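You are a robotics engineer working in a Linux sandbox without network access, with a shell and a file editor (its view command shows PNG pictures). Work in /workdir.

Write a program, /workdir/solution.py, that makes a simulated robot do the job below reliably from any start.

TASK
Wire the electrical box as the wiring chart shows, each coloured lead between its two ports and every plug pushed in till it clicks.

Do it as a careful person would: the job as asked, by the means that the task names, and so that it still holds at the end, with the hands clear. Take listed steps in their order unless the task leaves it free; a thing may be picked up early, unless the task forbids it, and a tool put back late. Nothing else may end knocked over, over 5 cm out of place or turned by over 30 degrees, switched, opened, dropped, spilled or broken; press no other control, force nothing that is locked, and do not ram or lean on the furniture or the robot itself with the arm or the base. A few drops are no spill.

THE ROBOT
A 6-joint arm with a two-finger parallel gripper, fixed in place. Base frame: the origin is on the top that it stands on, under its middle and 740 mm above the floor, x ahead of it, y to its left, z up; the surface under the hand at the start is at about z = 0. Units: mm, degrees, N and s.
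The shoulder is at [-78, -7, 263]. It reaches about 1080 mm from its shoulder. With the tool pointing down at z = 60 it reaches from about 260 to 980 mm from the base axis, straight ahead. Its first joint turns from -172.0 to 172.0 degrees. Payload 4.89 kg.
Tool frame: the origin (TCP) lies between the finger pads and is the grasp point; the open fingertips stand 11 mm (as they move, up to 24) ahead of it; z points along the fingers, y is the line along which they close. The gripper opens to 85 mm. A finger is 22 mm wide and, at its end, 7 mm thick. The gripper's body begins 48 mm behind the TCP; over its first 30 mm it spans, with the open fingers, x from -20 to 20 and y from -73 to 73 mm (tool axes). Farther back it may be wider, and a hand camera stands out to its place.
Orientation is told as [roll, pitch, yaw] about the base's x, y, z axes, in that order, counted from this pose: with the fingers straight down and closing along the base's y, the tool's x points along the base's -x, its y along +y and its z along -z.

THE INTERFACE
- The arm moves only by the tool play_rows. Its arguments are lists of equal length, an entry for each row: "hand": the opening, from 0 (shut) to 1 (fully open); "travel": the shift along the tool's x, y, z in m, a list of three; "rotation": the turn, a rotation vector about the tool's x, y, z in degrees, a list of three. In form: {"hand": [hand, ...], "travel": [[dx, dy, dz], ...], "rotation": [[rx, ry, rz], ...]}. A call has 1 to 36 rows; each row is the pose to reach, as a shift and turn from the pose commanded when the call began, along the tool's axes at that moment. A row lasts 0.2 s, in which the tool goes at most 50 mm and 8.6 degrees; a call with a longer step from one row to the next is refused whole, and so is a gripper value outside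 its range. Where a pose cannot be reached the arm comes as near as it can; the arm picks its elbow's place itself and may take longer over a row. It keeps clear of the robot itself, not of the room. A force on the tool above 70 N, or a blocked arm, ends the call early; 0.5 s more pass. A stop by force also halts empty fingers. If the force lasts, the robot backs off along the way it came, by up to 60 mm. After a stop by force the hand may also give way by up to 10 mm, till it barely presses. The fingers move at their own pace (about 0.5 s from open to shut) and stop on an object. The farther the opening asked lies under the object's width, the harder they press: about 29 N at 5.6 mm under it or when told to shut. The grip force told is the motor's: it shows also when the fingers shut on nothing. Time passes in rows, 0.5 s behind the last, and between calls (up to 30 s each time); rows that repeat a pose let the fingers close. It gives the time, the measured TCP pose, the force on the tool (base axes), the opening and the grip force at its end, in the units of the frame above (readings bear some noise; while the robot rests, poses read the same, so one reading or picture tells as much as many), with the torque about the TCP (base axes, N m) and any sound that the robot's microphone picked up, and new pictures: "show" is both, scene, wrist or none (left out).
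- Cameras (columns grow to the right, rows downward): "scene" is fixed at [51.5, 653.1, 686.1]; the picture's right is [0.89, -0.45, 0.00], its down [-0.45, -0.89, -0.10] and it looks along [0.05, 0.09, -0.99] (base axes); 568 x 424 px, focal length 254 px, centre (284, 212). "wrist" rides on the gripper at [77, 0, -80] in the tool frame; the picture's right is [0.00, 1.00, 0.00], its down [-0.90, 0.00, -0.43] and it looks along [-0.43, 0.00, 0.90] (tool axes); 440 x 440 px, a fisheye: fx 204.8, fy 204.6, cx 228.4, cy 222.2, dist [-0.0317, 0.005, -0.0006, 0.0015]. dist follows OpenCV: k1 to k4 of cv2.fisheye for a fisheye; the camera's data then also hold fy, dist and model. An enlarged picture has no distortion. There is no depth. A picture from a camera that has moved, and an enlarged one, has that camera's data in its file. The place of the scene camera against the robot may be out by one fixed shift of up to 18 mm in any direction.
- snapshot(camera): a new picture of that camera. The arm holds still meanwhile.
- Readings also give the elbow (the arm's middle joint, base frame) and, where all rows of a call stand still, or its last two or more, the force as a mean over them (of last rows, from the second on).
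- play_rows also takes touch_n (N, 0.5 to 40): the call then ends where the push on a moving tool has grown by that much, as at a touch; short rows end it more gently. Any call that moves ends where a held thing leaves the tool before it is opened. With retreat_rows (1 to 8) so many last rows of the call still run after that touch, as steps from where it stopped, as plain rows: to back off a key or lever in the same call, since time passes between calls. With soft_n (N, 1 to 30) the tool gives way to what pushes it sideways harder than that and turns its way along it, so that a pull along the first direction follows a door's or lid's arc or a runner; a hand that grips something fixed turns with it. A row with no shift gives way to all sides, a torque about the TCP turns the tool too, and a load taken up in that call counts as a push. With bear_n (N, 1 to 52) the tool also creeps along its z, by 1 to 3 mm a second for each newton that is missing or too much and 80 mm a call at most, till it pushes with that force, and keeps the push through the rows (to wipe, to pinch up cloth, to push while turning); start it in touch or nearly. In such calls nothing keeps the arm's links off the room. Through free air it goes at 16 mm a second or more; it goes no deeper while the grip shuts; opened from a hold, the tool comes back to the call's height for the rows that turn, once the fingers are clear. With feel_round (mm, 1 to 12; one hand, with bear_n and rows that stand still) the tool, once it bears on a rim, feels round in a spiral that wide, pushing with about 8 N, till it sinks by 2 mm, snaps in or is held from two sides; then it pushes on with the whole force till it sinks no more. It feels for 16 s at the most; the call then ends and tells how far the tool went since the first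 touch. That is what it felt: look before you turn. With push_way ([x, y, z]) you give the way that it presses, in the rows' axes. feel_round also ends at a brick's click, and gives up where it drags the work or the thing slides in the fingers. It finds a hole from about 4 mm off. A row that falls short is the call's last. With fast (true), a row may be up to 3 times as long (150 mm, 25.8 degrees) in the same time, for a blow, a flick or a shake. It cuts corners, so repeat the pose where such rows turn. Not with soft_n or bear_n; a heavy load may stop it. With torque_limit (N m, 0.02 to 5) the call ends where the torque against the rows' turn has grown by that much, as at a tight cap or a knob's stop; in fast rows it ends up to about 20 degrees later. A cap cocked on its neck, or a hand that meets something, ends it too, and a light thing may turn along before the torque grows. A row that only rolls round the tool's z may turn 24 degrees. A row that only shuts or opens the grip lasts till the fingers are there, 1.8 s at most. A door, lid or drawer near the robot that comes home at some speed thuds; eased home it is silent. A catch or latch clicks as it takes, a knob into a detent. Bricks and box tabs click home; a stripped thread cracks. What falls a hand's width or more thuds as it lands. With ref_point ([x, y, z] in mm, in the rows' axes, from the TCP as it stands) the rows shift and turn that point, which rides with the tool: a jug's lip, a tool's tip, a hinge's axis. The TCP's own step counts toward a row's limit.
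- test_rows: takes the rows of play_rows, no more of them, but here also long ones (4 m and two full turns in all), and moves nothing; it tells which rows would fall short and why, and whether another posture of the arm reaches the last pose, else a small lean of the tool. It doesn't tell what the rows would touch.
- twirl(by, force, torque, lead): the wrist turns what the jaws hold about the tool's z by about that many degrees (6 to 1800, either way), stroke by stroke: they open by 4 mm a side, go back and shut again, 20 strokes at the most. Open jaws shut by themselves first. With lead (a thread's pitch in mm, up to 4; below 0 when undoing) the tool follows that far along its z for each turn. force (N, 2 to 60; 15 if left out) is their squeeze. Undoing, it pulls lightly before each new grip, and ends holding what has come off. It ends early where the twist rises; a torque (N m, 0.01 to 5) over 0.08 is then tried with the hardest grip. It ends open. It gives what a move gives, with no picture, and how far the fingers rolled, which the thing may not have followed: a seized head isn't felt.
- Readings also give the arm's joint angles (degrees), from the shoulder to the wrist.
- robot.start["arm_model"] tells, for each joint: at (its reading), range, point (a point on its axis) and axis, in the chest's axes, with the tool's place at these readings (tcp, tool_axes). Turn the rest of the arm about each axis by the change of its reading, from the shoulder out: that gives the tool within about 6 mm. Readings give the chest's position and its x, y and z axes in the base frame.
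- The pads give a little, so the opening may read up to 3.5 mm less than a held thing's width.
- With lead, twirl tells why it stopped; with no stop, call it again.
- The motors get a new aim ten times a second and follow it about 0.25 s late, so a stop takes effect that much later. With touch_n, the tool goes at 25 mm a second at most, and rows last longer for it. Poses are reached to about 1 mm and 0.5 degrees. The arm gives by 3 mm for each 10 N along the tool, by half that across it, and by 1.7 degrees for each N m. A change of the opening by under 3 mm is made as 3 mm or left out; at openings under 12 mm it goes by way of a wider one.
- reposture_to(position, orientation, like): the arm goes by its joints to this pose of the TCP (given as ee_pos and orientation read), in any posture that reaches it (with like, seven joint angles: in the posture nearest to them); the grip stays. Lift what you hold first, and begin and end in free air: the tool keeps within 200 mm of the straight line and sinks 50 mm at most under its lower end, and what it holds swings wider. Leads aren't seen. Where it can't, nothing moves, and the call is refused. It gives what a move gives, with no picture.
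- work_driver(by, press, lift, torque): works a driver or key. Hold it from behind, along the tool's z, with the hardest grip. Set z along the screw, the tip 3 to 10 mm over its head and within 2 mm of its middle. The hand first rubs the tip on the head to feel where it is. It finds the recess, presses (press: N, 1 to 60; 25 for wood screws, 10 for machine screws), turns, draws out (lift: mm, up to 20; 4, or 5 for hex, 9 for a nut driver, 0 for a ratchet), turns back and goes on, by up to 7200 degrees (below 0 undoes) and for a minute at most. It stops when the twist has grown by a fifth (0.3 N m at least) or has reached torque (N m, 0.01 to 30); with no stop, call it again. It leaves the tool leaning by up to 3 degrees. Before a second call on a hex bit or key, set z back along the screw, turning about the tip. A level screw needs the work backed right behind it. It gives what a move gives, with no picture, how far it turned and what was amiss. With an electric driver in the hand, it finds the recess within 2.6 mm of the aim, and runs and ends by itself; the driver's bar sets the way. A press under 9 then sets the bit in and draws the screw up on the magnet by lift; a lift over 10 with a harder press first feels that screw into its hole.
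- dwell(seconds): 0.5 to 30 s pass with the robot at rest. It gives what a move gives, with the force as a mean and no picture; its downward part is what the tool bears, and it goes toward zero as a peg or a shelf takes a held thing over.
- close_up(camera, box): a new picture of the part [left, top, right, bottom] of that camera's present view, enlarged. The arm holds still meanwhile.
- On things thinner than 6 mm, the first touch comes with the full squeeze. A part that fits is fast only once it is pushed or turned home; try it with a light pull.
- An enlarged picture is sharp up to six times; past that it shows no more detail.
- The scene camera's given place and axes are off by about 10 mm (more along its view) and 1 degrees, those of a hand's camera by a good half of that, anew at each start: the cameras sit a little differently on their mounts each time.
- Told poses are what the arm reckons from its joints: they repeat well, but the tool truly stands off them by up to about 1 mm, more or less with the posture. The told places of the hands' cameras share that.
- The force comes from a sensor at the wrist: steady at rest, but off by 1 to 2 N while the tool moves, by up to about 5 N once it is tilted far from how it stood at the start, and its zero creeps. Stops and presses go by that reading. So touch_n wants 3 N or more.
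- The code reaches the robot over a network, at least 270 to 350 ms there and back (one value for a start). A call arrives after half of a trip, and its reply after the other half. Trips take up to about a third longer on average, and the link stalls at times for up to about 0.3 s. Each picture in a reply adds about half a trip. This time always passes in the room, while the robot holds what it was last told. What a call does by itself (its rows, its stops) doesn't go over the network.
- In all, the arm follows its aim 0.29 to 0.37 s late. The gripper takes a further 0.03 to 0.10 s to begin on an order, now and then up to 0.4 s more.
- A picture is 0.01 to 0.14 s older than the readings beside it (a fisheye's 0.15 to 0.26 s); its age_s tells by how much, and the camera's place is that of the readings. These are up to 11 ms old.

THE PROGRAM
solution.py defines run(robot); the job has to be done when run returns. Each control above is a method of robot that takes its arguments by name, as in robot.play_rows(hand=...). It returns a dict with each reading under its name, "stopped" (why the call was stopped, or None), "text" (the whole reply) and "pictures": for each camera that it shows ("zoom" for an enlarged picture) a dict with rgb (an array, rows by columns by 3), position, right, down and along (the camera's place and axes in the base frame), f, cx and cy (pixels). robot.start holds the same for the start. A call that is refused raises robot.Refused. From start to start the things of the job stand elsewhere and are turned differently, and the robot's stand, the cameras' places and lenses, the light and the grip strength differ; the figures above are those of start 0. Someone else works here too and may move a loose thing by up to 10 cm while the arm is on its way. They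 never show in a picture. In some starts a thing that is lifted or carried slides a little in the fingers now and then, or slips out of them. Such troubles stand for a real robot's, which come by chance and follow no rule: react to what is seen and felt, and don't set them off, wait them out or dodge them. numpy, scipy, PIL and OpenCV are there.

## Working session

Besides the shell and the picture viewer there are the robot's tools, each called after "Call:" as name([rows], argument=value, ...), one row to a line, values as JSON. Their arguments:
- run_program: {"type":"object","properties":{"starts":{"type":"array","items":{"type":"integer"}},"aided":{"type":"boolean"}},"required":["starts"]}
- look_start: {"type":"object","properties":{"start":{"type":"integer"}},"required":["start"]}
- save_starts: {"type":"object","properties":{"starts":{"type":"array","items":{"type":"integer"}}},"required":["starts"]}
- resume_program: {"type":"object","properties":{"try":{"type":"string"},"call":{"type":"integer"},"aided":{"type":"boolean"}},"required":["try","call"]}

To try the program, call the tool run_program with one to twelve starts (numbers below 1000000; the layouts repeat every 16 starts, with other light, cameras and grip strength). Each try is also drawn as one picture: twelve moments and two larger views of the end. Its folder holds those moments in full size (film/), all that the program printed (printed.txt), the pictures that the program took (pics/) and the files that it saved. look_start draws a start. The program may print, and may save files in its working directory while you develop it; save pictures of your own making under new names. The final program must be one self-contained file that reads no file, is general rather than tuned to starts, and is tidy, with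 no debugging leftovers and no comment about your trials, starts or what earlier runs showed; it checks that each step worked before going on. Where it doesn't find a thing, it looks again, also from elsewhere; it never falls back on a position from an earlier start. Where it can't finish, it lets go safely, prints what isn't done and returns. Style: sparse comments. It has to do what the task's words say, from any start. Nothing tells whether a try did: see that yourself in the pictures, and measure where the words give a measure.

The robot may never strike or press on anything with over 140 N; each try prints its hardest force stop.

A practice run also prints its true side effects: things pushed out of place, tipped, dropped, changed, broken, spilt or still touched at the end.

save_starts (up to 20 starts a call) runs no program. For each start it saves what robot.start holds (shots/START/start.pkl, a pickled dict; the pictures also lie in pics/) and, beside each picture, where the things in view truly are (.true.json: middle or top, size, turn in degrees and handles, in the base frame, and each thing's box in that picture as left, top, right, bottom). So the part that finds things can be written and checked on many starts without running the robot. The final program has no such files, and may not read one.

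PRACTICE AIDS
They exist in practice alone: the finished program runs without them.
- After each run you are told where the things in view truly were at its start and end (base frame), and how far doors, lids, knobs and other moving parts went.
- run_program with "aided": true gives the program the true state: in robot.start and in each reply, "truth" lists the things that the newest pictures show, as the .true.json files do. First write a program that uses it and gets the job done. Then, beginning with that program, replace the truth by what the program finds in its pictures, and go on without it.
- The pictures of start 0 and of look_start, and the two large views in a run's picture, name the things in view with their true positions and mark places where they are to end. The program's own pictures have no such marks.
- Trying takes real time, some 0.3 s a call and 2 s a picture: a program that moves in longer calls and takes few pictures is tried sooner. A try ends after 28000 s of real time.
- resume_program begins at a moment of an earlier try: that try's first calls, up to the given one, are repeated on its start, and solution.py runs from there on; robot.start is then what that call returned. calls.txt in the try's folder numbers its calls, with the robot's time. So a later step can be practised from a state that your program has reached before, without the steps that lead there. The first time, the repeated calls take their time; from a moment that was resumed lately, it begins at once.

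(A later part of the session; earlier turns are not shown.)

Call:
run_program(starts=[16,17,18,19,20,21,22,23], aided=true)

```text
start 16: the program ran to its end; ended at 82 s after 59 calls; force stops 0; side effects: none; picture: runs/011_start16/film.png
truly, at the start (base frame, mm): green lead middle [96.0, 807.0, 3.0]; green plug middle [192.0, 818.0, 7.0], turned -82.0 degrees; green plug middle [199.0, 766.0, 7.0], turned -82.0 degrees; red lead middle [-41.0, 712.0, 3.0]; red plug middle [39.0, 783.0, 7.0], turned -62.0 degrees; red plug middle [63.0, 737.0, 7.0], turned -62.0 degrees; orange lead middle [72.0, 682.0, 3.0]; orange plug middle [174.0, 715.0, 7.0], turned -86.0 degrees; orange plug middle [178.0, 663.0, 7.0], turned -86.0 degrees; yellow lead middle [83.0, 548.0, 3.0]; yellow plug middle [189.0, 553.0, 7.0], turned -102.0 degrees; yellow plug middle [179.0, 502.0, 7.0], turned -102.0 degrees; blue lead middle [32.0, 446.0, 3.0]; blue plug middle [139.0, 457.0, 7.0], turned -98.0 degrees; blue plug middle [131.0, 406.0, 7.0], turned -98.0 degrees; white lead middle [-32.0, 356.0, 3.0]
truly, at the end (base frame, mm): green lead middle [96.0, 807.0, 3.0]; green plug middle [192.0, 818.0, 7.0], turned -82.0 degrees; green plug middle [199.0, 766.0, 7.0], turned -82.0 degrees; red lead middle [-41.0, 712.0, 3.0]; red plug middle [39.0, 783.0, 7.0], turned -62.0 degrees; red plug middle [63.0, 737.0, 7.0], turned -62.0 degrees; orange lead middle [72.0, 682.0, 3.0]; orange plug middle [174.0, 715.0, 7.0], turned -86.0 degrees; orange plug middle [178.0, 663.0, 7.0], turned -86.0 degrees; yellow lead middle [83.0, 548.0, 3.0]; yellow plug middle [189.0, 553.0, 7.0], turned -102.0 degrees; yellow plug middle [179.0, 502.0, 7.0], turned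 -102.0 degrees; blue lead middle [32.0, 446.0, 3.0]; blue plug middle [139.0, 457.0, 7.0], turned -98.0 degrees; blue plug middle [131.0, 406.0, 7.0], turned -98.0 degrees; white lead middle [-32.0, 356.0, 3.0]
CAL [220.02, 600.06, 0.82, -0.03] [1.62, 1.144, 2.072, 0.37, -0.301, 0.373] 0.149 [12, 12, 8, 10, 10, 9, 7, 8]
79.87536456944548 None
117.2078272313676 None
117.02480258177275 out of reach
119.5006188307017 out of reach
[[ 79.  -4. 147.  92.]] white plug [-155. -292.    6.] -12 0 118 True
[[ 98.  18. 140. 114.]] white plug [-155. -292.    6.] -12 1 73 True
[[ 79.   3. 140.  92.]] white plug [-145. -241.    6.] -12 0 129 True
[[ 96.  22. 134. 112.]] white plug [-145. -241.    6.] -12 1 73 True
[[ 71.  19. 119.  83.]] yellow plug [-41. -98.   6.] -12 0 57 True
[[ 83.  32. 116.  96.]] yellow plug [-41. -98.   6.] -12 1 59 True
[[77. 40. 84. 72.]] orange plug [-46. 115.   6.] 4 0 67 True
[[86. 48. 87. 80.]] orange plug [-46. 115.   6.] 4 1 68 True
[[87. 45. 75. 58.]] red plug [-181.  183.    6.] 28 0 90 True
[[95. 51. 84. 62.]] red plug [-181.  183.    6.] 28 1 73 True

start 17: the program ran to its end; ended at 59 s after 41 calls; force stops 0; side effects: none; picture: runs/011_start17/film.png
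truly, at the start (base frame, mm): green lead middle [350.0, -298.0, 3.0]; green plug middle [299.0, -204.0, 7.0], turned 15.0 degrees; green plug middle [349.0, -191.0, 7.0], turned 15.0 degrees; red lead middle [502.0, -349.0, 3.0]; red plug middle [419.0, -281.0, 7.0], turned 37.0 degrees; red plug middle [461.0, -250.0, 7.0], turned 37.0 degrees; orange lead middle [583.0, -235.0, 3.0]; orange plug middle [559.0, -131.0, 7.0], turned -1.0 degrees; orange plug middle [611.0, -132.0, 7.0], turned -1.0 degrees; yellow lead middle [711.0, -193.0, 3.0]; yellow plug middle [728.0, -128.0, 7.0], turned 15.0 degrees; yellow plug middle [778.0, -115.0, 7.0], turned 15.0 degrees; blue lead middle [769.0, -300.0, 3.0]; blue plug middle [738.0, -197.0, 7.0], turned 3.0 degrees; blue plug middle [790.0, -194.0, 7.0], turned 3.0 degrees; white lead middle [879.0, -341.0, 3.0]
truly, at the end (base frame, mm): green lead middle [350.0, -298.0, 3.0]; green plug middle [299.0, -204.0, 7.0], turned 15.0 degrees; green plug middle [349.0, -191.0, 7.0], turned 15.0 degrees; red lead middle [502.0, -349.0, 3.0]; red plug middle [419.0, -281.0, 7.0], turned 37.0 degrees; red plug middle [461.0, -250.0, 7.0], turned 37.0 degrees; orange lead middle [583.0, -235.0, 3.0]; orange plug middle [559.0, -131.0, 7.0], turned -1.0 degrees; orange plug middle [611.0, -132.0, 7.0], turned -1.0 degrees; yellow lead middle [711.0, -193.0, 3.0]; yellow plug middle [728.0, -128.0, 7.0], turned 15.0 degrees; yellow plug middle [778.0, -115.0, 7.0], turned 15.0 degrees; blue lead middle [769.0, -300.0, 3.0]; blue plug middle [738.0, -197.0, 7.0], turned 3.0 degrees; blue plug middle [790.0, -194.0, 7.0], turned 3.0 degrees; white lead middle [879.0, -341.0, 3.0]
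CAL [601.22, -80.45, 0.49, 89.98] [1.865, -0.18, -5.663, 0.477, 0.298, 0.145] 0.145 [12, 12, 8, 9, 10, 9, 7, 8]
80.33076835806595 None
117.01025395452352 None
117.05068302027078 None
118.94895864899672 None
[[ -29.   71.   21. -116.]] white plug [-157. -309.    7.] -3 0 130 True
[[ -35.   86.    0. -127.]] white plug [-157. -309.    7.] -3 1 -100 False
[[ -31.   59.   45. -118.]] white plug [-155. -258.    7.] -3 0 -100 True
[[ -37.   74.   26. -129.]] white plug [-155. -258.    7.] -3 1 -100 True
[[ -33.   42.   78. -126.]] blue plug [-116. -137.    7.] 3 0 -100 True
[[ -39.   54.   64. -138.]] blue plug [-116. -137.    7.] 3 1 -100 True
[[ -38.   20.  115. -127.]] orange plug [-51.  42.   7.] -1 0 -100 True
[[ -46.   33.  106. -141.]] orange plug [-51.  42.   7.] -1 1 -100 True
[[ -60.    4.  134. -165.]] green plug [-111.  252.    7.] 15 0 -100 True
[[ -63.   24.  119. -170.]] green plug [-111.  252.    7.] 15 1 -100 True

start 18: the program ran to its end; ended at 76 s after 51 calls; force stops 0; side effects: none; picture: runs/011_start18/film.png
truly, at the start (base frame, mm): green lead middle [941.0, -114.0, 3.0]; green plug middle [997.0, -206.0, 7.0], turned -163.0 degrees; green plug middle [947.0, -221.0, 7.0], turned -163.0 degrees; red lead middle [839.0, -72.0, 3.0]; red plug middle [896.0, -162.0, 7.0], turned -162.0 degrees; red plug middle [847.0, -178.0, 7.0], turned -162.0 degrees; orange lead middle [745.0, -70.0, 3.0]; orange plug middle [791.0, -167.0, 7.0], turned -168.0 degrees; orange plug middle [740.0, -177.0, 7.0], turned -168.0 degrees; yellow lead middle [567.0, -74.0, 3.0]; yellow plug middle [593.0, -178.0, 7.0], turned 180.0 degrees; yellow plug middle [541.0, -178.0, 7.0], turned 180.0 degrees; blue lead middle [321.0, -71.0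, 3.0]; blue plug middle [354.0, -173.0, 7.0], turned -176.0 degrees; blue plug middle [302.0, -177.0, 7.0], turned -176.0 degrees; white lead middle [233.0, -126.0, 3.0]
truly, at the end (base frame, mm): green lead middle [941.0, -114.0, 3.0]; green plug middle [997.0, -206.0, 7.0], turned -163.0 degrees; green plug middle [947.0, -221.0, 7.0], turned -163.0 degrees; red lead middle [839.0, -72.0, 3.0]; red plug middle [896.0, -162.0, 7.0], turned -162.0 degrees; red plug middle [847.0, -178.0, 7.0], turned -162.0 degrees; orange lead middle [745.0, -70.0, 3.0]; orange plug middle [791.0, -167.0, 7.0], turned -168.0 degrees; orange plug middle [740.0, -177.0, 7.0], turned -168.0 degrees; yellow lead middle [567.0, -74.0, 3.0]; yellow plug middle [593.0, -178.0, 7.0], turned 180.0 degrees; yellow plug middle [541.0, -178.0, 7.0], turned 180.0 degrees; blue lead middle [321.0, -71.0, 3.0]; blue plug middle [354.0, -173.0, 7.0], turned -176.0 degrees; blue plug middle [302.0, -177.0, 7.0], turned -176.0 degrees; white lead middle [233.0, -126.0, 3.0]
CAL [599.92, -218.75, 0.47, -90.01] [2.459, -0.728, 1.682, -0.305, -0.213, -0.336] 0.137 [12, 12, 8, 9, 10, 9, 8, 8]
80.24865478067362 None
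117.2078272313676 None
117.20782723136762 None
119.45435828257533 None
[[-86. -36. 165.  14.]] white plug [   5. -411.    7.] -10 0 -100 False
[[-65. 142. 178.  30.]] white plug [   5. -411.    7.] -10 1 -100 False
[[-71. -19. 160.  29.]] white plug [  14. -360.    7.] -10 0 50 False
[[-49.  45. 169.  46.]] white plug [  14. -360.    7.] -10 1 -100 False
[[-27.  17. 124.  62.]] yellow plug [-41. -59.   7.] 0 0 64 True
[[-14.  31. 127.  73.]] yellow plug [-41. -59.   7.] 0 1 66 True
[[-18.  41.  82.  60.]] orange plug [-52. 191.   7.] 12 0 68 True
[[-9. 48. 89. 65.]] orange plug [-52. 191.   7.] 12 1 70 True
[[-18.  64.  39.  54.]] green plug [  2. 347.   7.] 17 0 30 True
[[-12.  65.  55.  56.]] green plug [  2. 347.   7.] 17 1 36 True

start 19: the program ran to its end; ended at 74 s after 51 calls; force stops 0; side effects: none; picture: runs/011_start19/film.png
truly, at the start (base frame, mm): green lead middle [913.0, -106.0, 3.0]; green plug middle [872.0, -206.0, 7.0], turned 144.0 degrees; green plug middle [830.0, -175.0, 7.0], turned 144.0 degrees; red lead middle [831.0, 21.0, 3.0]; red plug middle [811.0, -84.0, 7.0], turned 155.0 degrees; red plug middle [764.0, -62.0, 7.0], turned 155.0 degrees; orange lead middle [716.0, -39.0, 3.0]; orange plug middle [738.0, -144.0, 7.0], turned 178.0 degrees; orange plug middle [686.0, -142.0, 7.0], turned 178.0 degrees; yellow lead middle [565.0, -8.0, 3.0]; yellow plug middle [587.0, -113.0, 7.0], turned 178.0 degrees; yellow plug middle [535.0, -111.0, 7.0], turned 178.0 degrees; blue lead middle [310.0, -76.0, 3.0]; blue plug middle [392.0, -146.0, 7.0], turned -145.0 degrees; blue plug middle [349.0, -176.0, 7.0], turned -145.0 degrees; white lead middle [188.0, -131.0, 3.0]
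truly, at the end (base frame, mm): green lead middle [913.0, -106.0, 3.0]; green plug middle [872.0, -206.0, 7.0], turned 144.0 degrees; green plug middle [830.0, -175.0, 7.0], turned 144.0 degrees; red lead middle [831.0, 21.0, 3.0]; red plug middle [811.0, -84.0, 7.0], turned 155.0 degrees; red plug middle [764.0, -62.0, 7.0], turned 155.0 degrees; orange lead middle [716.0, -39.0, 3.0]; orange plug middle [738.0, -144.0, 7.0], turned 178.0 degrees; orange plug middle [686.0, -142.0, 7.0], turned 178.0 degrees; yellow lead middle [565.0, -8.0, 3.0]; yellow plug middle [587.0, -113.0, 7.0], turned 178.0 degrees; yellow plug middle [535.0, -111.0, 7.0], turned 178.0 degrees; blue lead middle [310.0, -76.0, 3.0]; blue plug middle [392.0, -146.0, 7.0], turned -145.0 degrees; blue plug middle [349.0, -176.0, 7.0], turned -145.0 degrees; white lead middle [188.0, -131.0, 3.0]
CAL [600.92, -218.76, 0.77, -89.98] [-1.613, -0.753, -7.69, -0.613, 0.681, -0.124] 0.122 [12, 12, 7, 9, 10, 9, 8, 8]
79.84922758676446 None
116.83540891344389 None
117.00902119928226 None
119.1000061471527 None
[[-101.  -44.  166.  -22.]] white plug [  19. -417.    6.] 12 0 -100 False
[[-120. -171.  168.  -36.]] white plug [  19. -417.    6.] 12 1 -100 False
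[[-81. -30. 164.  -3.]] white plug [   8. -366.    6.] 12 0 -100 False
[[ -89. -185.  173.   -9.]] white plug [   8. -366.    6.] 12 1 -100 False
[[-20.  15. 125.  72.]] yellow plug [-108.  -66.    6.] -2 0 124 True
[[ -6.  30. 126.  85.]] yellow plug [-108.  -66.    6.] -2 1 73 True
[[-17.  37.  90.  75.]] orange plug [-75. 137.   6.] -2 0 97 True
[[-7. 46. 91. 84.]] orange plug [-75. 137.   6.] -2 1 73 True
[[-17.  54.  55. 109.]] green plug [-44. 229.   6.] -36 0 49 True
[[-10.  70.  35. 121.]] green plug [-44. 229.   6.] -36 1 51 True

start 20: the program ran to its end; ended at 76 s after 51 calls; force stops 0; side effects: none; picture: runs/011_start20/film.png
truly, at the start (base frame, mm): green lead middle [364.0, 85.0, 4.0]; green plug middle [306.0, 177.0, 7.0], turned 16.0 degrees; green plug middle [356.0, 191.0, 7.0], turned 16.0 degrees; red lead middle [401.0, 11.0, 3.0]; red plug middle [369.0, 113.0, 7.0], turned 3.0 degrees; red plug middle [421.0, 116.0, 7.0], turned 3.0 degrees; orange lead middle [535.0, -19.0, 3.0]; orange plug middle [496.0, 80.0, 7.0], turned 7.0 degrees; orange plug middle [548.0, 87.0, 7.0], turned 7.0 degrees; yellow lead middle [843.0, 15.0, 3.0]; yellow plug middle [805.0, 115.0, 7.0], turned 7.0 degrees; yellow plug middle [856.0, 122.0, 7.0], turned 7.0 degrees; blue lead middle [781.0, -85.0, 3.0]; blue plug middle [797.0, 22.0, 7.0], turned -22.0 degrees; blue plug middle [845.0, 2.0, 7.0], turned -22.0 degrees; white lead middle [989.0, 60.0, 3.0]
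truly, at the end (base frame, mm): green lead middle [364.0, 85.0, 4.0]; green plug middle [306.0, 177.0, 7.0], turned 16.0 degrees; green plug middle [356.0, 191.0, 7.0], turned 16.0 degrees; red lead middle [401.0, 11.0, 3.0]; red plug middle [369.0, 113.0, 7.0], turned 3.0 degrees; red plug middle [421.0, 116.0, 7.0], turned 3.0 degrees; orange lead middle [535.0, -19.0, 3.0]; orange plug middle [496.0, 80.0, 7.0], turned 7.0 degrees; orange plug middle [548.0, 87.0, 7.0], turned 7.0 degrees; yellow lead middle [843.0, 15.0, 3.0]; yellow plug middle [805.0, 115.0, 7.0], turned 7.0 degrees; blue lead middle [781.0, -85.0, 3.0]; blue plug middle [845.0, 2.0, 7.0], turned -22.0 degrees; white lead middle [989.0, 60.0, 3.0]
CAL [650.07, 168.66, 1.11, 89.8] [-3.595, -8.027, 7.509, 0.076, 0.557, 0.132] 0.172 [12, 12, 8, 10, 10, 9, 8, 8]
79.5614103594937 None
116.90058017817579 None
117.0652181945656 None
119.33202400357204 None
[[  -3.   82.    0. -107.]] white plug [  -0. -340.    6.] 14 0 -100 False
[[  -9.   87.    0. -117.]] white plug [  -0. -340.    6.] 14 1 -100 False
[[  -4.   71.   23. -108.]] white plug [ -13. -290.    6.] 14 0 47 True
[[ -10.   87.    0. -119.]] white plug [ -13. -290.    6.] 14 1 -100 True
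[[  -8.   45.   74. -105.]] yellow plug [ -53. -155.    6.] 7 0 54 True
[[ -16.   52.   71. -117.]] yellow plug [ -53. -155.    6.] 7 1 72 True
[[ -18.   10.  130. -115.]] orange plug [-89. 154.   6.] 7 0 95 True
[[ -30.   22.  127. -133.]] orange plug [-89. 154.   6.] 7 1 72 True
[[  -4.   -5.  146. -110.]] green plug [ 21. 294.   6.] 16 0 -9 True
[[ -22.   11.  146. -133.]] green plug [ 21. 294.   6.] 16 1 16 True

start 21: the program ran to its end; ended at 90 s after 59 calls; force stops 0; side effects: none; picture: runs/011_start21/film.png
truly, at the start (base frame, mm): green lead middle [978.0, -83.0, 3.0]; green plug middle [1014.0, -184.0, 7.0], turned -175.0 degrees; green plug middle [962.0, -189.0, 7.0], turned -175.0 degrees; red lead middle [776.0, -67.0, 3.0]; red plug middle [810.0, -143.0, 7.0], turned -145.0 degrees; red plug middle [767.0, -173.0, 7.0], turned -145.0 degrees; orange lead middle [723.0, 7.0, 3.0]; orange plug middle [760.0, -93.0, 7.0], turned -173.0 degrees; orange plug middle [709.0, -99.0, 7.0], turned -173.0 degrees; yellow lead middle [571.0, 2.0, 3.0]; yellow plug middle [649.0, -71.0, 7.0], turned -147.0 degrees; yellow plug middle [605.0, -99.0, 7.0], turned -147.0 degrees; blue lead middle [427.0, 21.0, 3.0]; blue plug middle [477.0, -65.0, 7.0], turned -170.0 degrees; blue plug middle [428.0, -94.0, 7.0], turned -170.0 degrees; white lead middle [408.0, 20.0, 6.0]
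truly, at the end (base frame, mm): green lead middle [978.0, -83.0, 3.0]; green plug middle [1014.0, -184.0, 7.0], turned -175.0 degrees; green plug middle [962.0, -189.0, 7.0], turned -175.0 degrees; red lead middle [776.0, -67.0, 3.0]; red plug middle [810.0, -143.0, 7.0], turned -145.0 degrees; red plug middle [767.0, -173.0, 7.0], turned -145.0 degrees; orange lead middle [723.0, 7.0, 3.0]; orange plug middle [760.0, -93.0, 7.0], turned -173.0 degrees; orange plug middle [709.0, -99.0, 7.0], turned -173.0 degrees; yellow lead middle [571.0, 2.0, 3.0]; yellow plug middle [649.0, -71.0, 7.0], turned -147.0 degrees; yellow plug middle [605.0, -99.0, 7.0], turned -147.0 degrees; blue lead middle [427.0, 21.0, 3.0]; blue plug middle [477.0, -65.0, 7.0], turned -170.0 degrees; blue plug middle [428.0, -94.0, 7.0], turned -170.0 degrees; white lead middle [408.0, 20.0, 6.0]
CAL [650.26, -218.72, 0.32, -89.96] [1.61, -2.522, -3.463, -0.215, 0.15, 0.252] 0.136 [12, 12, 8, 10, 10, 9, 8, 8]
80.16517480463452 None
117.01349736008004 None
116.95181135675394 None
119.25327864933489 None
[[-21.  -8. 149.  99.]] white plug [-168. -315.    7.] -31 0 130 True
[[ -3.  16. 141. 123.]] white plug [-168. -315.    7.] -31 1 73 True
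[[-25.  -1. 143.  96.]] white plug [-132. -275.    8.] -31 0 131 True
[[ -8.  19. 136. 117.]] white plug [-132. -275.    8.] -31 1 74 True
[[-19.  19. 122.  38.]] yellow plug [-120.  -45.    7.] 33 0 117 True
[[ -9.  34. 132.  42.]] yellow plug [-120.  -45.    7.] 33 1 73 True
[[-12.  38.  88.  71.]] orange plug [-126.  110.    7.] 7 0 130 True
[[-3. 46. 91. 78.]] orange plug [-126.  110.    7.] 7 1 73 True
[[-15.  71.  24.  69.]] green plug [-29. 312.   7.] 5 0 54 True
[[-8. 72. 36. 74.]] green plug [-29. 312.   7.] 5 1 56 True

start 22: the program ran to its end; ended at 86 s after 55 calls; force stops 0; side effects: none; picture: runs/011_start22/film.png
truly, at the start (base frame, mm): green lead middle [309.0, 60.0, 3.0]; green plug middle [318.0, 167.0, 7.0], turned -19.0 degrees; green plug middle [367.0, 150.0, 7.0], turned -19.0 degrees; red lead middle [494.0, -37.0, 3.0]; red plug middle [425.0, 46.0, 7.0], turned 26.0 degrees; red plug middle [472.0, 68.0, 7.0], turned 26.0 degrees; orange lead middle [582.0, 17.0, 3.0]; orange plug middle [592.0, 123.0, 7.0], turned -19.0 degrees; orange plug middle [641.0, 106.0, 7.0], turned -19.0 degrees; yellow lead middle [741.0, -22.0, 3.0]; yellow plug middle [704.0, 78.0, 7.0], turned 6.0 degrees; yellow plug middle [755.0, 84.0, 7.0], turned 6.0 degrees; blue lead middle [889.0, -39.0, 3.0]; blue plug middle [825.0, 47.0, 7.0], turned 23.0 degrees; blue plug middle [873.0, 67.0, 7.0], turned 23.0 degrees; white lead middle [888.0, 58.0, 4.0]
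truly, at the end (base frame, mm): green lead middle [309.0, 60.0, 3.0]; green plug middle [318.0, 167.0, 7.0], turned -19.0 degrees; green plug middle [367.0, 150.0, 7.0], turned -19.0 degrees; red lead middle [494.0, -37.0, 3.0]; red plug middle [425.0, 46.0, 7.0], turned 26.0 degrees; red plug middle [472.0, 68.0, 7.0], turned 26.0 degrees; orange lead middle [582.0, 17.0, 3.0]; orange plug middle [592.0, 123.0, 7.0], turned -19.0 degrees; orange plug middle [641.0, 106.0, 7.0], turned -19.0 degrees; yellow lead middle [741.0, -22.0, 3.0]; yellow plug middle [704.0, 78.0, 7.0], turned 6.0 degrees; yellow plug middle [755.0, 84.0, 7.0], turned 6.0 degrees; blue lead middle [889.0, -39.0, 3.0]; blue plug middle [825.0, 47.0, 7.0], turned 23.0 degrees; blue plug middle [873.0, 67.0, 7.0], turned 23.0 degrees; white lead middle [888.0, 58.0, 4.0]
CAL [649.11, 168.95, 0.89, 89.99] [-0.023, -4.113, 0.371, -0.391, -0.204, -0.124] 0.142 [12, 12, 8, 9, 10, 9, 8, 8]
80.05238565355211 None
116.83667762634285 None
116.79792684613486 None
119.14484850724558 None
[[-1. 57. 53. -0.]] white plug [ -53. -319.    6.] -91 0 9 True
[[-1. 56. 79. -0.]] white plug [ -53. -319.    6.] -91 1 -13 True
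[[-10.  49.  69.  -9.]] white plug [-170. -272.    6.] -91 0 41 True
[[-11.  51.  91.  -9.]] white plug [-170. -272.    6.] -91 1 72 True
[[ -11.   38.   85. -107.]] yellow plug [ -85. -106.    6.] 6 0 100 True
[[ -19.   47.   82. -120.]] yellow plug [ -85. -106.    6.] 6 1 72 True
[[-10.  18. 121. -81.]] orange plug [-46.  57.   6.] -19 0 56 True
[[-24.  27. 129. -96.]] orange plug [-46.  57.   6.] -19 1 59 True
[[-13. -12. 153. -84.]] green plug [-19. 282.   6.] -19 0 47 True
[[ -41.    3.  164. -116.]] green plug [-19. 282.   6.] -19 1 -100 False

start 23: the program ran to its end; ended at 80 s after 59 calls; force stops 0; side effects: none; picture: runs/011_start23/film.png
truly, at the start (base frame, mm): green lead middle [-71.0, 869.0, 3.0]; green plug middle [21.0, 925.0, 7.0], turned -73.0 degrees; green plug middle [36.0, 875.0, 7.0], turned -73.0 degrees; red lead middle [84.0, 722.0, 11.0]; red plug middle [188.0, 712.0, 7.0], turned -108.0 degrees; red plug middle [172.0, 663.0, 7.0], turned -108.0 degrees; orange lead middle [0.0, 746.0, 3.0]; orange plug middle [107.0, 749.0, 7.0], turned -103.0 degrees; orange plug middle [95.0, 698.0, 7.0], turned -103.0 degrees; yellow lead middle [50.0, 474.0, 3.0]; yellow plug middle [128.0, 547.0, 7.0], turned -61.0 degrees; yellow plug middle [154.0, 501.0, 7.0], turned -61.0 degrees; blue lead middle [-52.0, 400.0, 3.0]; blue plug middle [26.0, 473.0, 7.0], turned -61.0 degrees; blue plug middle [52.0, 428.0, 7.0], turned -61.0 degrees; white lead middle [-4.0, 322.0, 3.0]
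truly, at the end (base frame, mm): green lead middle [-71.0, 869.0, 3.0]; green plug middle [21.0, 925.0, 7.0], turned -73.0 degrees; green plug middle [36.0, 875.0, 7.0], turned -73.0 degrees; red lead middle [84.0, 722.0, 11.0]; red plug middle [188.0, 712.0, 7.0], turned -108.0 degrees; red plug middle [172.0, 663.0, 7.0], turned -108.0 degrees; orange lead middle [0.0, 746.0, 3.0]; orange plug middle [107.0, 749.0, 7.0], turned -103.0 degrees; orange plug middle [95.0, 698.0, 7.0], turned -103.0 degrees; yellow lead middle [50.0, 474.0, 3.0]; yellow plug middle [128.0, 547.0, 7.0], turned -61.0 degrees; yellow plug middle [154.0, 501.0, 7.0], turned -61.0 degrees; blue lead middle [-52.0, 400.0, 3.0]; blue plug middle [26.0, 473.0, 7.0], turned -61.0 degrees; blue plug middle [52.0, 428.0, 7.0], turned -61.0 degrees; white lead middle [-4.0, 322.0, 3.0]
CAL [219.37, 598.7, 0.72, -0.03] [-6.762, 1.652, 10.775, -0.953, 0.131, -0.181] 0.155 [12, 12, 8, 9, 10, 9, 8, 8]
79.81599023135844 None
117.19533131455128 None
116.63124768382991 out of reach
119.15935105478138 out of reach
[[ 71.  -8. 152.  63.]] white plug [-116. -288.    6.] 8 0 117 True
[[ 93.  20. 153.  84.]] white plug [-116. -288.    6.] 8 1 73 True
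[[ 75.   0. 145.  67.]] white plug [-123. -237.    6.] 8 0 130 True
[[ 94.  22. 145.  85.]] white plug [-123. -237.    6.] 8 1 73 True
[[ 70.  14. 128.  41.]] yellow plug [-65. -98.   6.] 29 0 66 True
[[ 82.  32. 137.  47.]] yellow plug [-65. -98.   6.] 29 1 67 True
[[83. 40. 82. 96.]] orange plug [-124.   99.    6.] -13 0 90 True
[[ 92.  51.  75. 108.]] orange plug [-124.   99.    6.] -13 1 73 True
[[88. 60. 45. 71.]] green plug [-184.  276.    6.] 17 0 130 True
[[95. 65. 52. 76.]] green plug [-184.  276.    6.] 17 1 73 True
```

```bash
cd /workdir && ls && cat src/a_base.py src/b_arm.py
```

```text
ba.py
ba2.py
cal6.pkl
cal6b.pkl
exp1.py
exp2.py
exp3.py
expc.py
lib.py
m1.py
m2.py
m3.py
matf.py
mont.py
pics
runs
shots
solution.py
src
start0
tile.py
v
"""Wires the electrical box: reads the chart, then plugs each lead into its two ports.

Work is done in a bench frame: origin on the table under the middle of the port face,
x into the box, y to the left, z up. A pose is (x, y, z, heading, tilt, roll), in mm and degrees.
"""
import itertools
import math

import cv2
import numpy as np
from scipy.optimize import least_squares, linear_sum_assignment
from scipy.spatial.transform import Rotation as Rot

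COLOURS = ("red", "orange", "yellow", "green", "blue", "white")
HUES = np.array([359.0, 25.0, 52.0, 135.0, 216.0])
PORT_NAMES = ("1", "2", "3", "4", "5", "6", "COMP", "FAN", "PUMP", "VALVE", "FLOW", "ALARM")
PORTS = np.array([[0.0, pitch * (2.5 - i), z] for pitch, z in ((64, 40), (76, 106)) for i in range(6)])
MAT_HALF = (145.0, 420.0)
MAT_MIDDLE = -165.0
TABLE_EDGE = -340.0
BODY = np.array([16.0, 9.0, 7.0])
NOSE = np.array([5.5, 5.7, 3.7])
CONE = np.array([3.5, 2.7, 2.7])
FINGER_TIP = 23.5
FINGER_HALF = 11.0
FULL_OPEN = 85.0
TILT = 35.0
DOWN = np.diag([-1.0, 1.0, -1.0])
UP = np.array([0.0, 0.0, 1.0])


class Trouble(Exception):
    """A step did not work; the caller looks again and decides anew."""


def unit(v):
    return v / np.linalg.norm(v, axis=-1, keepdims=True)


def wrap(angle):
    return (angle + 180.0) % 360.0 - 180.0


def ahead(heading):
    return np.array([math.cos(math.radians(heading)), math.sin(math.radians(heading)), 0.0])


def turn(angles):
    """Axes (forward, left, up) for rows of (heading, tilt, roll); tilt lifts the front."""
    a = np.asarray(angles, float)
    return Rot.from_euler("ZXY", np.stack([a[..., 0], a[..., 2], -a[..., 1]], -1), degrees=True).as_matrix()


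def angles_of(axes):
    heading, roll, dip = Rot.from_matrix(axes).as_euler("ZXY", degrees=True)
    return np.array([heading, -dip, roll])


def tool_axes(pose):
    return turn(np.asarray(pose, float)[..., 3:]) @ DOWN


def pose_at(point, heading=0.0, tilt=0.0, roll=0.0):
    return np.array([*point, heading, tilt, roll], float)


def shifted(pose, by):
    return np.concatenate([pose[:3] + by, pose[3:]])


def grid(origin, along_u, along_v, width, height):
    u, v = np.meshgrid(np.arange(width), np.arange(height))
    return np.asarray(origin, float) + u[..., None] * np.asarray(along_u) + v[..., None] * np.asarray(along_v)


def pixels(image, uv):
    """Bilinear values of an image at any array of pixel positions."""
    flat = np.ascontiguousarray(uv, np.float32).reshape(-1, 2)
    padded = np.concatenate([flat, np.zeros((-len(flat) % 512, 2), np.float32)]).reshape(-1, 512, 2)
    out = cv2.remap(image, padded, None, cv2.INTER_LINEAR, borderMode=cv2.BORDER_REPLICATE)
    return out.reshape(-1, *image.shape[2:])[:len(flat)].reshape(*uv.shape[:-1], *image.shape[2:])


class Frame:
    """Where the bench lies in the robot's base frame."""

    def __init__(self, x=0.0, y=0.0, z=0.0, heading=0.0):
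        self.values = np.array([x, y, z, heading], float)
        self.origin = self.values[:3]
        self.axes = turn([heading, 0, 0])


class View:
    """A picture with its camera, in a given frame and with a correction of the camera's mount."""

    def __init__(self, picture, frame, mount=None):
        self.picture = picture
        self.rgb = picture.get("rgb")
        axes = np.stack([picture["right"], picture["down"], picture["along"]], 1).astype(float)
        place = np.array(picture["position"], float)
        if mount is not None:
            place = place + axes @ mount[:3]
            axes = axes @ Rot.from_rotvec(mount[3:], degrees=True).as_matrix()
        self.place = frame.axes.T @ (place - frame.origin)
        self.axes = frame.axes.T @ axes
        self.focal = np.array([picture["f"], picture.get("fy", picture["f"])], float)
        self.centre = np.array([picture["cx"], picture["cy"]], float)
        self.dist = picture["dist"] if picture.get("model") == "fisheye" else None

    def project(self, points):
        p = (np.asarray(points, float) - self.place) @ self.axes
        if self.dist is None:
            return self.centre + self.focal * p[..., :2] / np.maximum(p[..., 2:], 1.0)
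        radius = np.linalg.norm(p[..., :2], axis=-1, keepdims=True) + 1e-9
        angle = np.arctan2(radius, p[..., 2:])
        bent = angle * np.polyval([*self.dist[::-1], 1.0], angle ** 2)
        return self.centre + self.focal * p[..., :2] * bent / radius

    def sees(self, points, margin=2.0):
        uv = self.project(points)
        size = np.array(self.rgb.shape[1::-1])
        seen = np.all((uv > margin) & (uv < size - 1 - margin), -1) & ((points - self.place) @ self.axes[:, 2] > 20)
        if self.dist is not None:
            seen &= np.linalg.norm(uv - self.centre, axis=-1) < 0.48 * size[0]
        return seen

    def sample(self, points, image=None):
        return pixels(self.rgb if image is None else image, self.project(points))


# ---------------------------------------------------------------- the arm

def hand_spheres(opening):
    """Rows of (x, y, z, radius) in tool axes that cover the hand behind the pads."""
    half = opening / 2
    rows = [(0, 0, -78, 24), (0, 0, -115, 40), (0, 0, -150, 40), (0, 0, -190, 42),
            (84, 0, -92, 24), (55, 0, -115, 10), (-43, 0, -98, 18), (-43, 0, -116, 18)]
    for side, x in itertools.product((-1, 1), (-8, 8)):
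        rows += [(0.5 * x, side * (half + 7), -2, 8), (x, side * (half + 12), -20, 12),
                 (x, side * (half + 24), -27, 11), (x, side * (half / 2 + 39), -48, 12),
                 (x, side * (half / 4 + 55), -70, 13), (x, side * 28, -76, 14)]
    return np.array(rows, float)


def box_distance(points, low, high):
    return np.linalg.norm(np.maximum(np.maximum(np.asarray(low) - points, points - np.asarray(high)), 0), axis=-1)


class Arm:
    """Moves the tool along checked paths and takes pictures with the wrist camera."""

    def __init__(self, robot):
        self.robot = robot
        self.reading = robot.start
        self.frame = Frame()
        self.mount = np.zeros(6)
        self.opening = min(FULL_OPEN, robot.start["grip_width"])
        self.aim = self.measured()
        self.heard = ""
        self.solids = []
        self.lens = {k: v for k, v in robot.start["pictures"]["wrist"].items() if k != "rgb"}
        self.size = robot.start["pictures"]["wrist"]["rgb"].shape[0]
        camera = View(self.lens, self.frame)
        self.camera_place = self.aim[1].T @ (camera.place - self.aim[0])
        self.camera_axes = self.aim[1].T @ camera.axes
        self._measure_links(robot.start)

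    def _measure_links(self, start):
        model = start["arm_model"]
        base, shoulder, _, elbow, wrist1, wrist2, flange = np.array(model["point"]) + start["chest position"]
        side, tool = np.array(model["axis"][1]), np.array(model["axis"][6])
        wrist3 = flange - tool * ((flange - wrist2) @ tool)
        self.base = base
        self.upper = np.linalg.norm(np.cross(elbow - shoulder, side))
        self.fore = np.linalg.norm(np.cross(wrist1 - elbow, side))
        self.offsets = [(p - base) @ side for p in (shoulder, elbow, wrist3)]
        self.wrist = np.linalg.norm(wrist3 - wrist2)
        self.tool = np.linalg.norm(np.array(model["tcp"]) + start["chest position"] - wrist3)
        self.ranges = np.array(model["range"], float)

    def measured(self):
        angles = Rot.from_euler("xyz", self.reading["orientation"], degrees=True)
        return np.array(self.reading["ee_pos"], float), angles.as_matrix() @ DOWN

    def to_base(self, poses):
        return np.asarray(poses)[..., :3] @ self.frame.axes.T + self.frame.origin, self.frame.axes @ tool_axes(poses)

    def to_bench(self, place, axes):
        return self.unwound(np.concatenate([self.frame.axes.T @ (place - self.frame.origin),
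                                            angles_of(self.frame.axes.T @ axes @ DOWN)]))

    @property
    def pose(self):
        return self.to_bench(*self.measured())

    @property
    def width(self):
        return self.reading["grip_width"]

    @property
    def force(self):
        return self.frame.axes.T @ np.array(self.reading.get("mean force", self.reading["ft_force"]), float)

    def solve(self, poses):
        """Inverse kinematics in the start's posture: joint angles and spheres along the links."""
        place, axes = self.to_base(np.atleast_2d(poses))
        along = axes[:, :, 2]
        wrist3 = place - self.tool * along
        out = wrist3 - self.base
        swing = np.arctan2(out[:, 1], out[:, 0]) - np.arcsin(np.clip(self.offsets[2] / np.hypot(*out[:, :2].T), -1, 1))
        radial = np.stack([np.cos(swing), np.sin(swing), 0 * swing], 1)
        side = np.cross(UP, radial)
        link = unit(np.cross(along, side))
        wrist2 = wrist3 - self.wrist * link
        reach, rise = np.sum((wrist2 - self.base) * radial, 1), wrist2[:, 2] - self.base[2]
        cosine = (reach ** 2 + rise ** 2 - self.upper ** 2 - self.fore ** 2) / (2 * self.upper * self.fore)
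        bend = np.arccos(np.clip(cosine, -1, 1))
        lean = np.arctan2(reach, rise) - np.arctan2(self.fore * np.sin(bend), self.upper + self.fore * np.cos(bend))
        roll = np.arctan2(np.sum(along * np.cross(link, -axes[:, :, 0]), 1), np.sum(link * -axes[:, :, 0], 1))
        elbow = self.base + self.upper * (radial * np.sin(lean)[:, None] + UP * np.cos(lean)[:, None])
        wrist1 = wrist2 - side * (self.offsets[2] - self.offsets[1])
        centres = [wrist3, wrist3 - 15 * along, wrist2, wrist2 - 15 * link, wrist1, wrist1 - 15 * side,
                   (wrist1 + wrist2) / 2] + [wrist1 + t * (elbow - wrist1) for t in (0.15, 0.3, 0.45, 0.6)]
        centres = (np.stack(centres, 1) - self.frame.origin) @ self.frame.axes
        return np.degrees(np.stack([swing, lean, bend, roll], 1)), centres

    def unwound(self, pose):
        """The same pose, with its heading counted so that the last joint stays within its range."""
        pose = np.array(pose, float)
        swing, _, _, roll = self.solve(pose)[0][0]
        straight = swing - roll - self.frame.values[3]
        pose[3] = straight + wrap(pose[3] - straight)
        return pose

    def clearance(self, poses, opening):
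        """The least distance of hand and links from the solids, negative also where a joint runs out."""
        poses = np.atleast_2d(poses)
        joints, links = self.solve(poses)
        limits = self.ranges[[0, 1, 3, 6]] + [[3, -3], [3, -3], [12, -3], [3, -3]]
        if np.any(joints < limits[:, 0]) or np.any(joints > limits[:, 1]):
            return -100.0
        hand = hand_spheres(opening)
        centres = np.concatenate([poses[:, None, :3] + hand[:, :3] @ tool_axes(poses).transpose(0, 2, 1), links], 1)
        radii = np.concatenate([hand[:, 3], np.full(links.shape[1], 58.0)])
        gaps = [centres[..., 2] - radii] + [box_distance(centres, *solid) - radii for solid in self.solids]
        return float(np.min(gaps))

    def line(self, start, poses, step, swing=7.0):
        """Rows through the poses, eased at both ends."""
        points = np.array([start] + [self.unwound(p) for p in poses])
        change = np.diff(points, axis=0)
        cost = np.maximum(np.linalg.norm(change[:, :3], axis=1) / step, np.linalg.norm(change[:, 3:], axis=1) / swing)
        knots = np.concatenate([[0], np.cumsum(cost + 1e-6)])
        count = math.ceil(knots[-1])
        pace = np.ones(count) if count < 3 else np.concatenate([[0.3, 0.7], np.ones(count - 2), [0.7, 0.3]])
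        at = np.cumsum(pace) / pace.sum() * knots[-1]
        return np.stack([np.interp(at, knots, column) for column in points.T], 1)

    def _relative(self, rows, opening):
        place, axes = self.to_base(rows)
        return dict(hand=[float(np.clip(opening / FULL_OPEN, 0, 1))] * len(rows),
                    travel=((place - self.aim[0]) @ self.aim[1] / 1000).tolist(),
                    rotation=Rot.from_matrix(self.aim[1].T @ axes).as_rotvec(degrees=True).tolist())

    def path_clearance(self, poses, opening, start=None):
        return self.clearance(self.line(self.pose if start is None else start, poses, 15.0), opening)

    def reaches(self, poses):
        """Asks the robot whether it can follow the path without meeting itself."""
        rows = self.line(self.pose, poses, 1e4, 60.0)
        corners = np.array([self.unwound(p) for p in poses])
        if np.abs(np.diff(np.concatenate([[self.pose[3]], corners[:, 3]]))).max() < 120:
            rows = corners
        try:
            return "fall short" not in self.robot.test_rows(**self._relative(rows[:36], self.opening))["text"]
        except self.robot.Refused:
            return False

    def _play(self, rows, **options):
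        self.reading = self.robot.play_rows(**self._relative(rows, self.opening), **options)
        text = self.reading["text"]
        self.heard += " ".join(line for line in text.splitlines() if line.startswith("heard"))
        stopped = self.reading["stopped"] or ("out of reach" if "out of reach" in text else None)
        self.aim = self.measured() if stopped or "bear_n" in options else self.to_base(rows[-1])
        return stopped

    def follow(self, poses, step=45.0, swing=7.0, opening=None, rest=0, **options):
        """Goes through the poses; returns why it was stopped, or None."""
        if opening is not None:
            self.opening = opening
        rows = self.line(self.to_bench(*self.aim), poses, step, swing)
        rows = np.concatenate([rows, np.repeat(rows[-1:], rest, 0)])
        while len(rows):
            count = int(np.sum(np.abs(rows[:36, 3] - rows[0, 3]).cumsum() >= 0))
            while abs(rows[count - 1, 3] - rows[0, 3]) > 140:
                count -= 1
            stopped = self._play(rows[:count], **options)
            if stopped:
                return stopped
            rows = rows[count:]
        return None

    def go(self, poses, **options):
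        stopped = self.follow(poses, **options)
        if stopped:
            raise Trouble(stopped)

    def settle(self, pose, tolerance=0.35):
        """Takes out what is left between the tool and a pose that it has just been sent to."""
        for _ in range(2):
            error = self.pose - self.unwound(pose)
            if np.linalg.norm(error[:3]) < tolerance and np.abs(error[3:]).max() < 0.4:
                break
            self.aim = self.measured()
            self.go([pose], rest=2)

    def grip(self, opening):
        self.opening = opening
        self._play(np.repeat([self.to_bench(*self.aim)], 3, 0))

    def press(self, way, force, rows=5, **options):
        """Stands still and bears with the force along a way given in the bench frame."""
        way = self.aim[1].T @ self.frame.axes @ way
        return self._play(np.repeat([self.to_bench(*self.aim)], rows, 0), bear_n=force, push_way=way.tolist(), **options)

    def camera(self, pose=None):
        """The wrist camera at a pose, without a picture."""
        place, axes = self.measured() if pose is None else self.to_base(pose)
        right, down, along = (axes @ self.camera_axes).T
        lens = dict(self.lens, position=place + axes @ self.camera_place, right=right, down=down, along=along)
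        return View(lens, self.frame, self.mount)

    def snapshot(self):
        return View(self.robot.snapshot(camera="wrist")["pictures"]["wrist"], self.frame, self.mount)

    def look(self, points, margin=4.0):
        """An enlarged wrist picture that takes in the points."""
        uv = self.camera().project(points).reshape(-1, 2)
        low, high = uv.min(0), uv.max(0)
        half = float(np.clip((high - low).max() / 2 + margin, self.size / 12, self.size * 0.36))
        u, v = np.clip((low + high) / 2, half, self.size - half)
        reply = self.robot.close_up(camera="wrist", box=[int(u - half), int(v - half), int(u + half), int(v + half)])
        return View(reply["pictures"]["zoom"], self.frame, self.mount)

    def pose_of(self, view):
        """The tool's pose when a wrist picture was taken."""
        told = View(view.picture, Frame())
        axes = told.axes @ self.camera_axes.T
        return self.to_bench(told.place - axes @ self.camera_place, axes)
```

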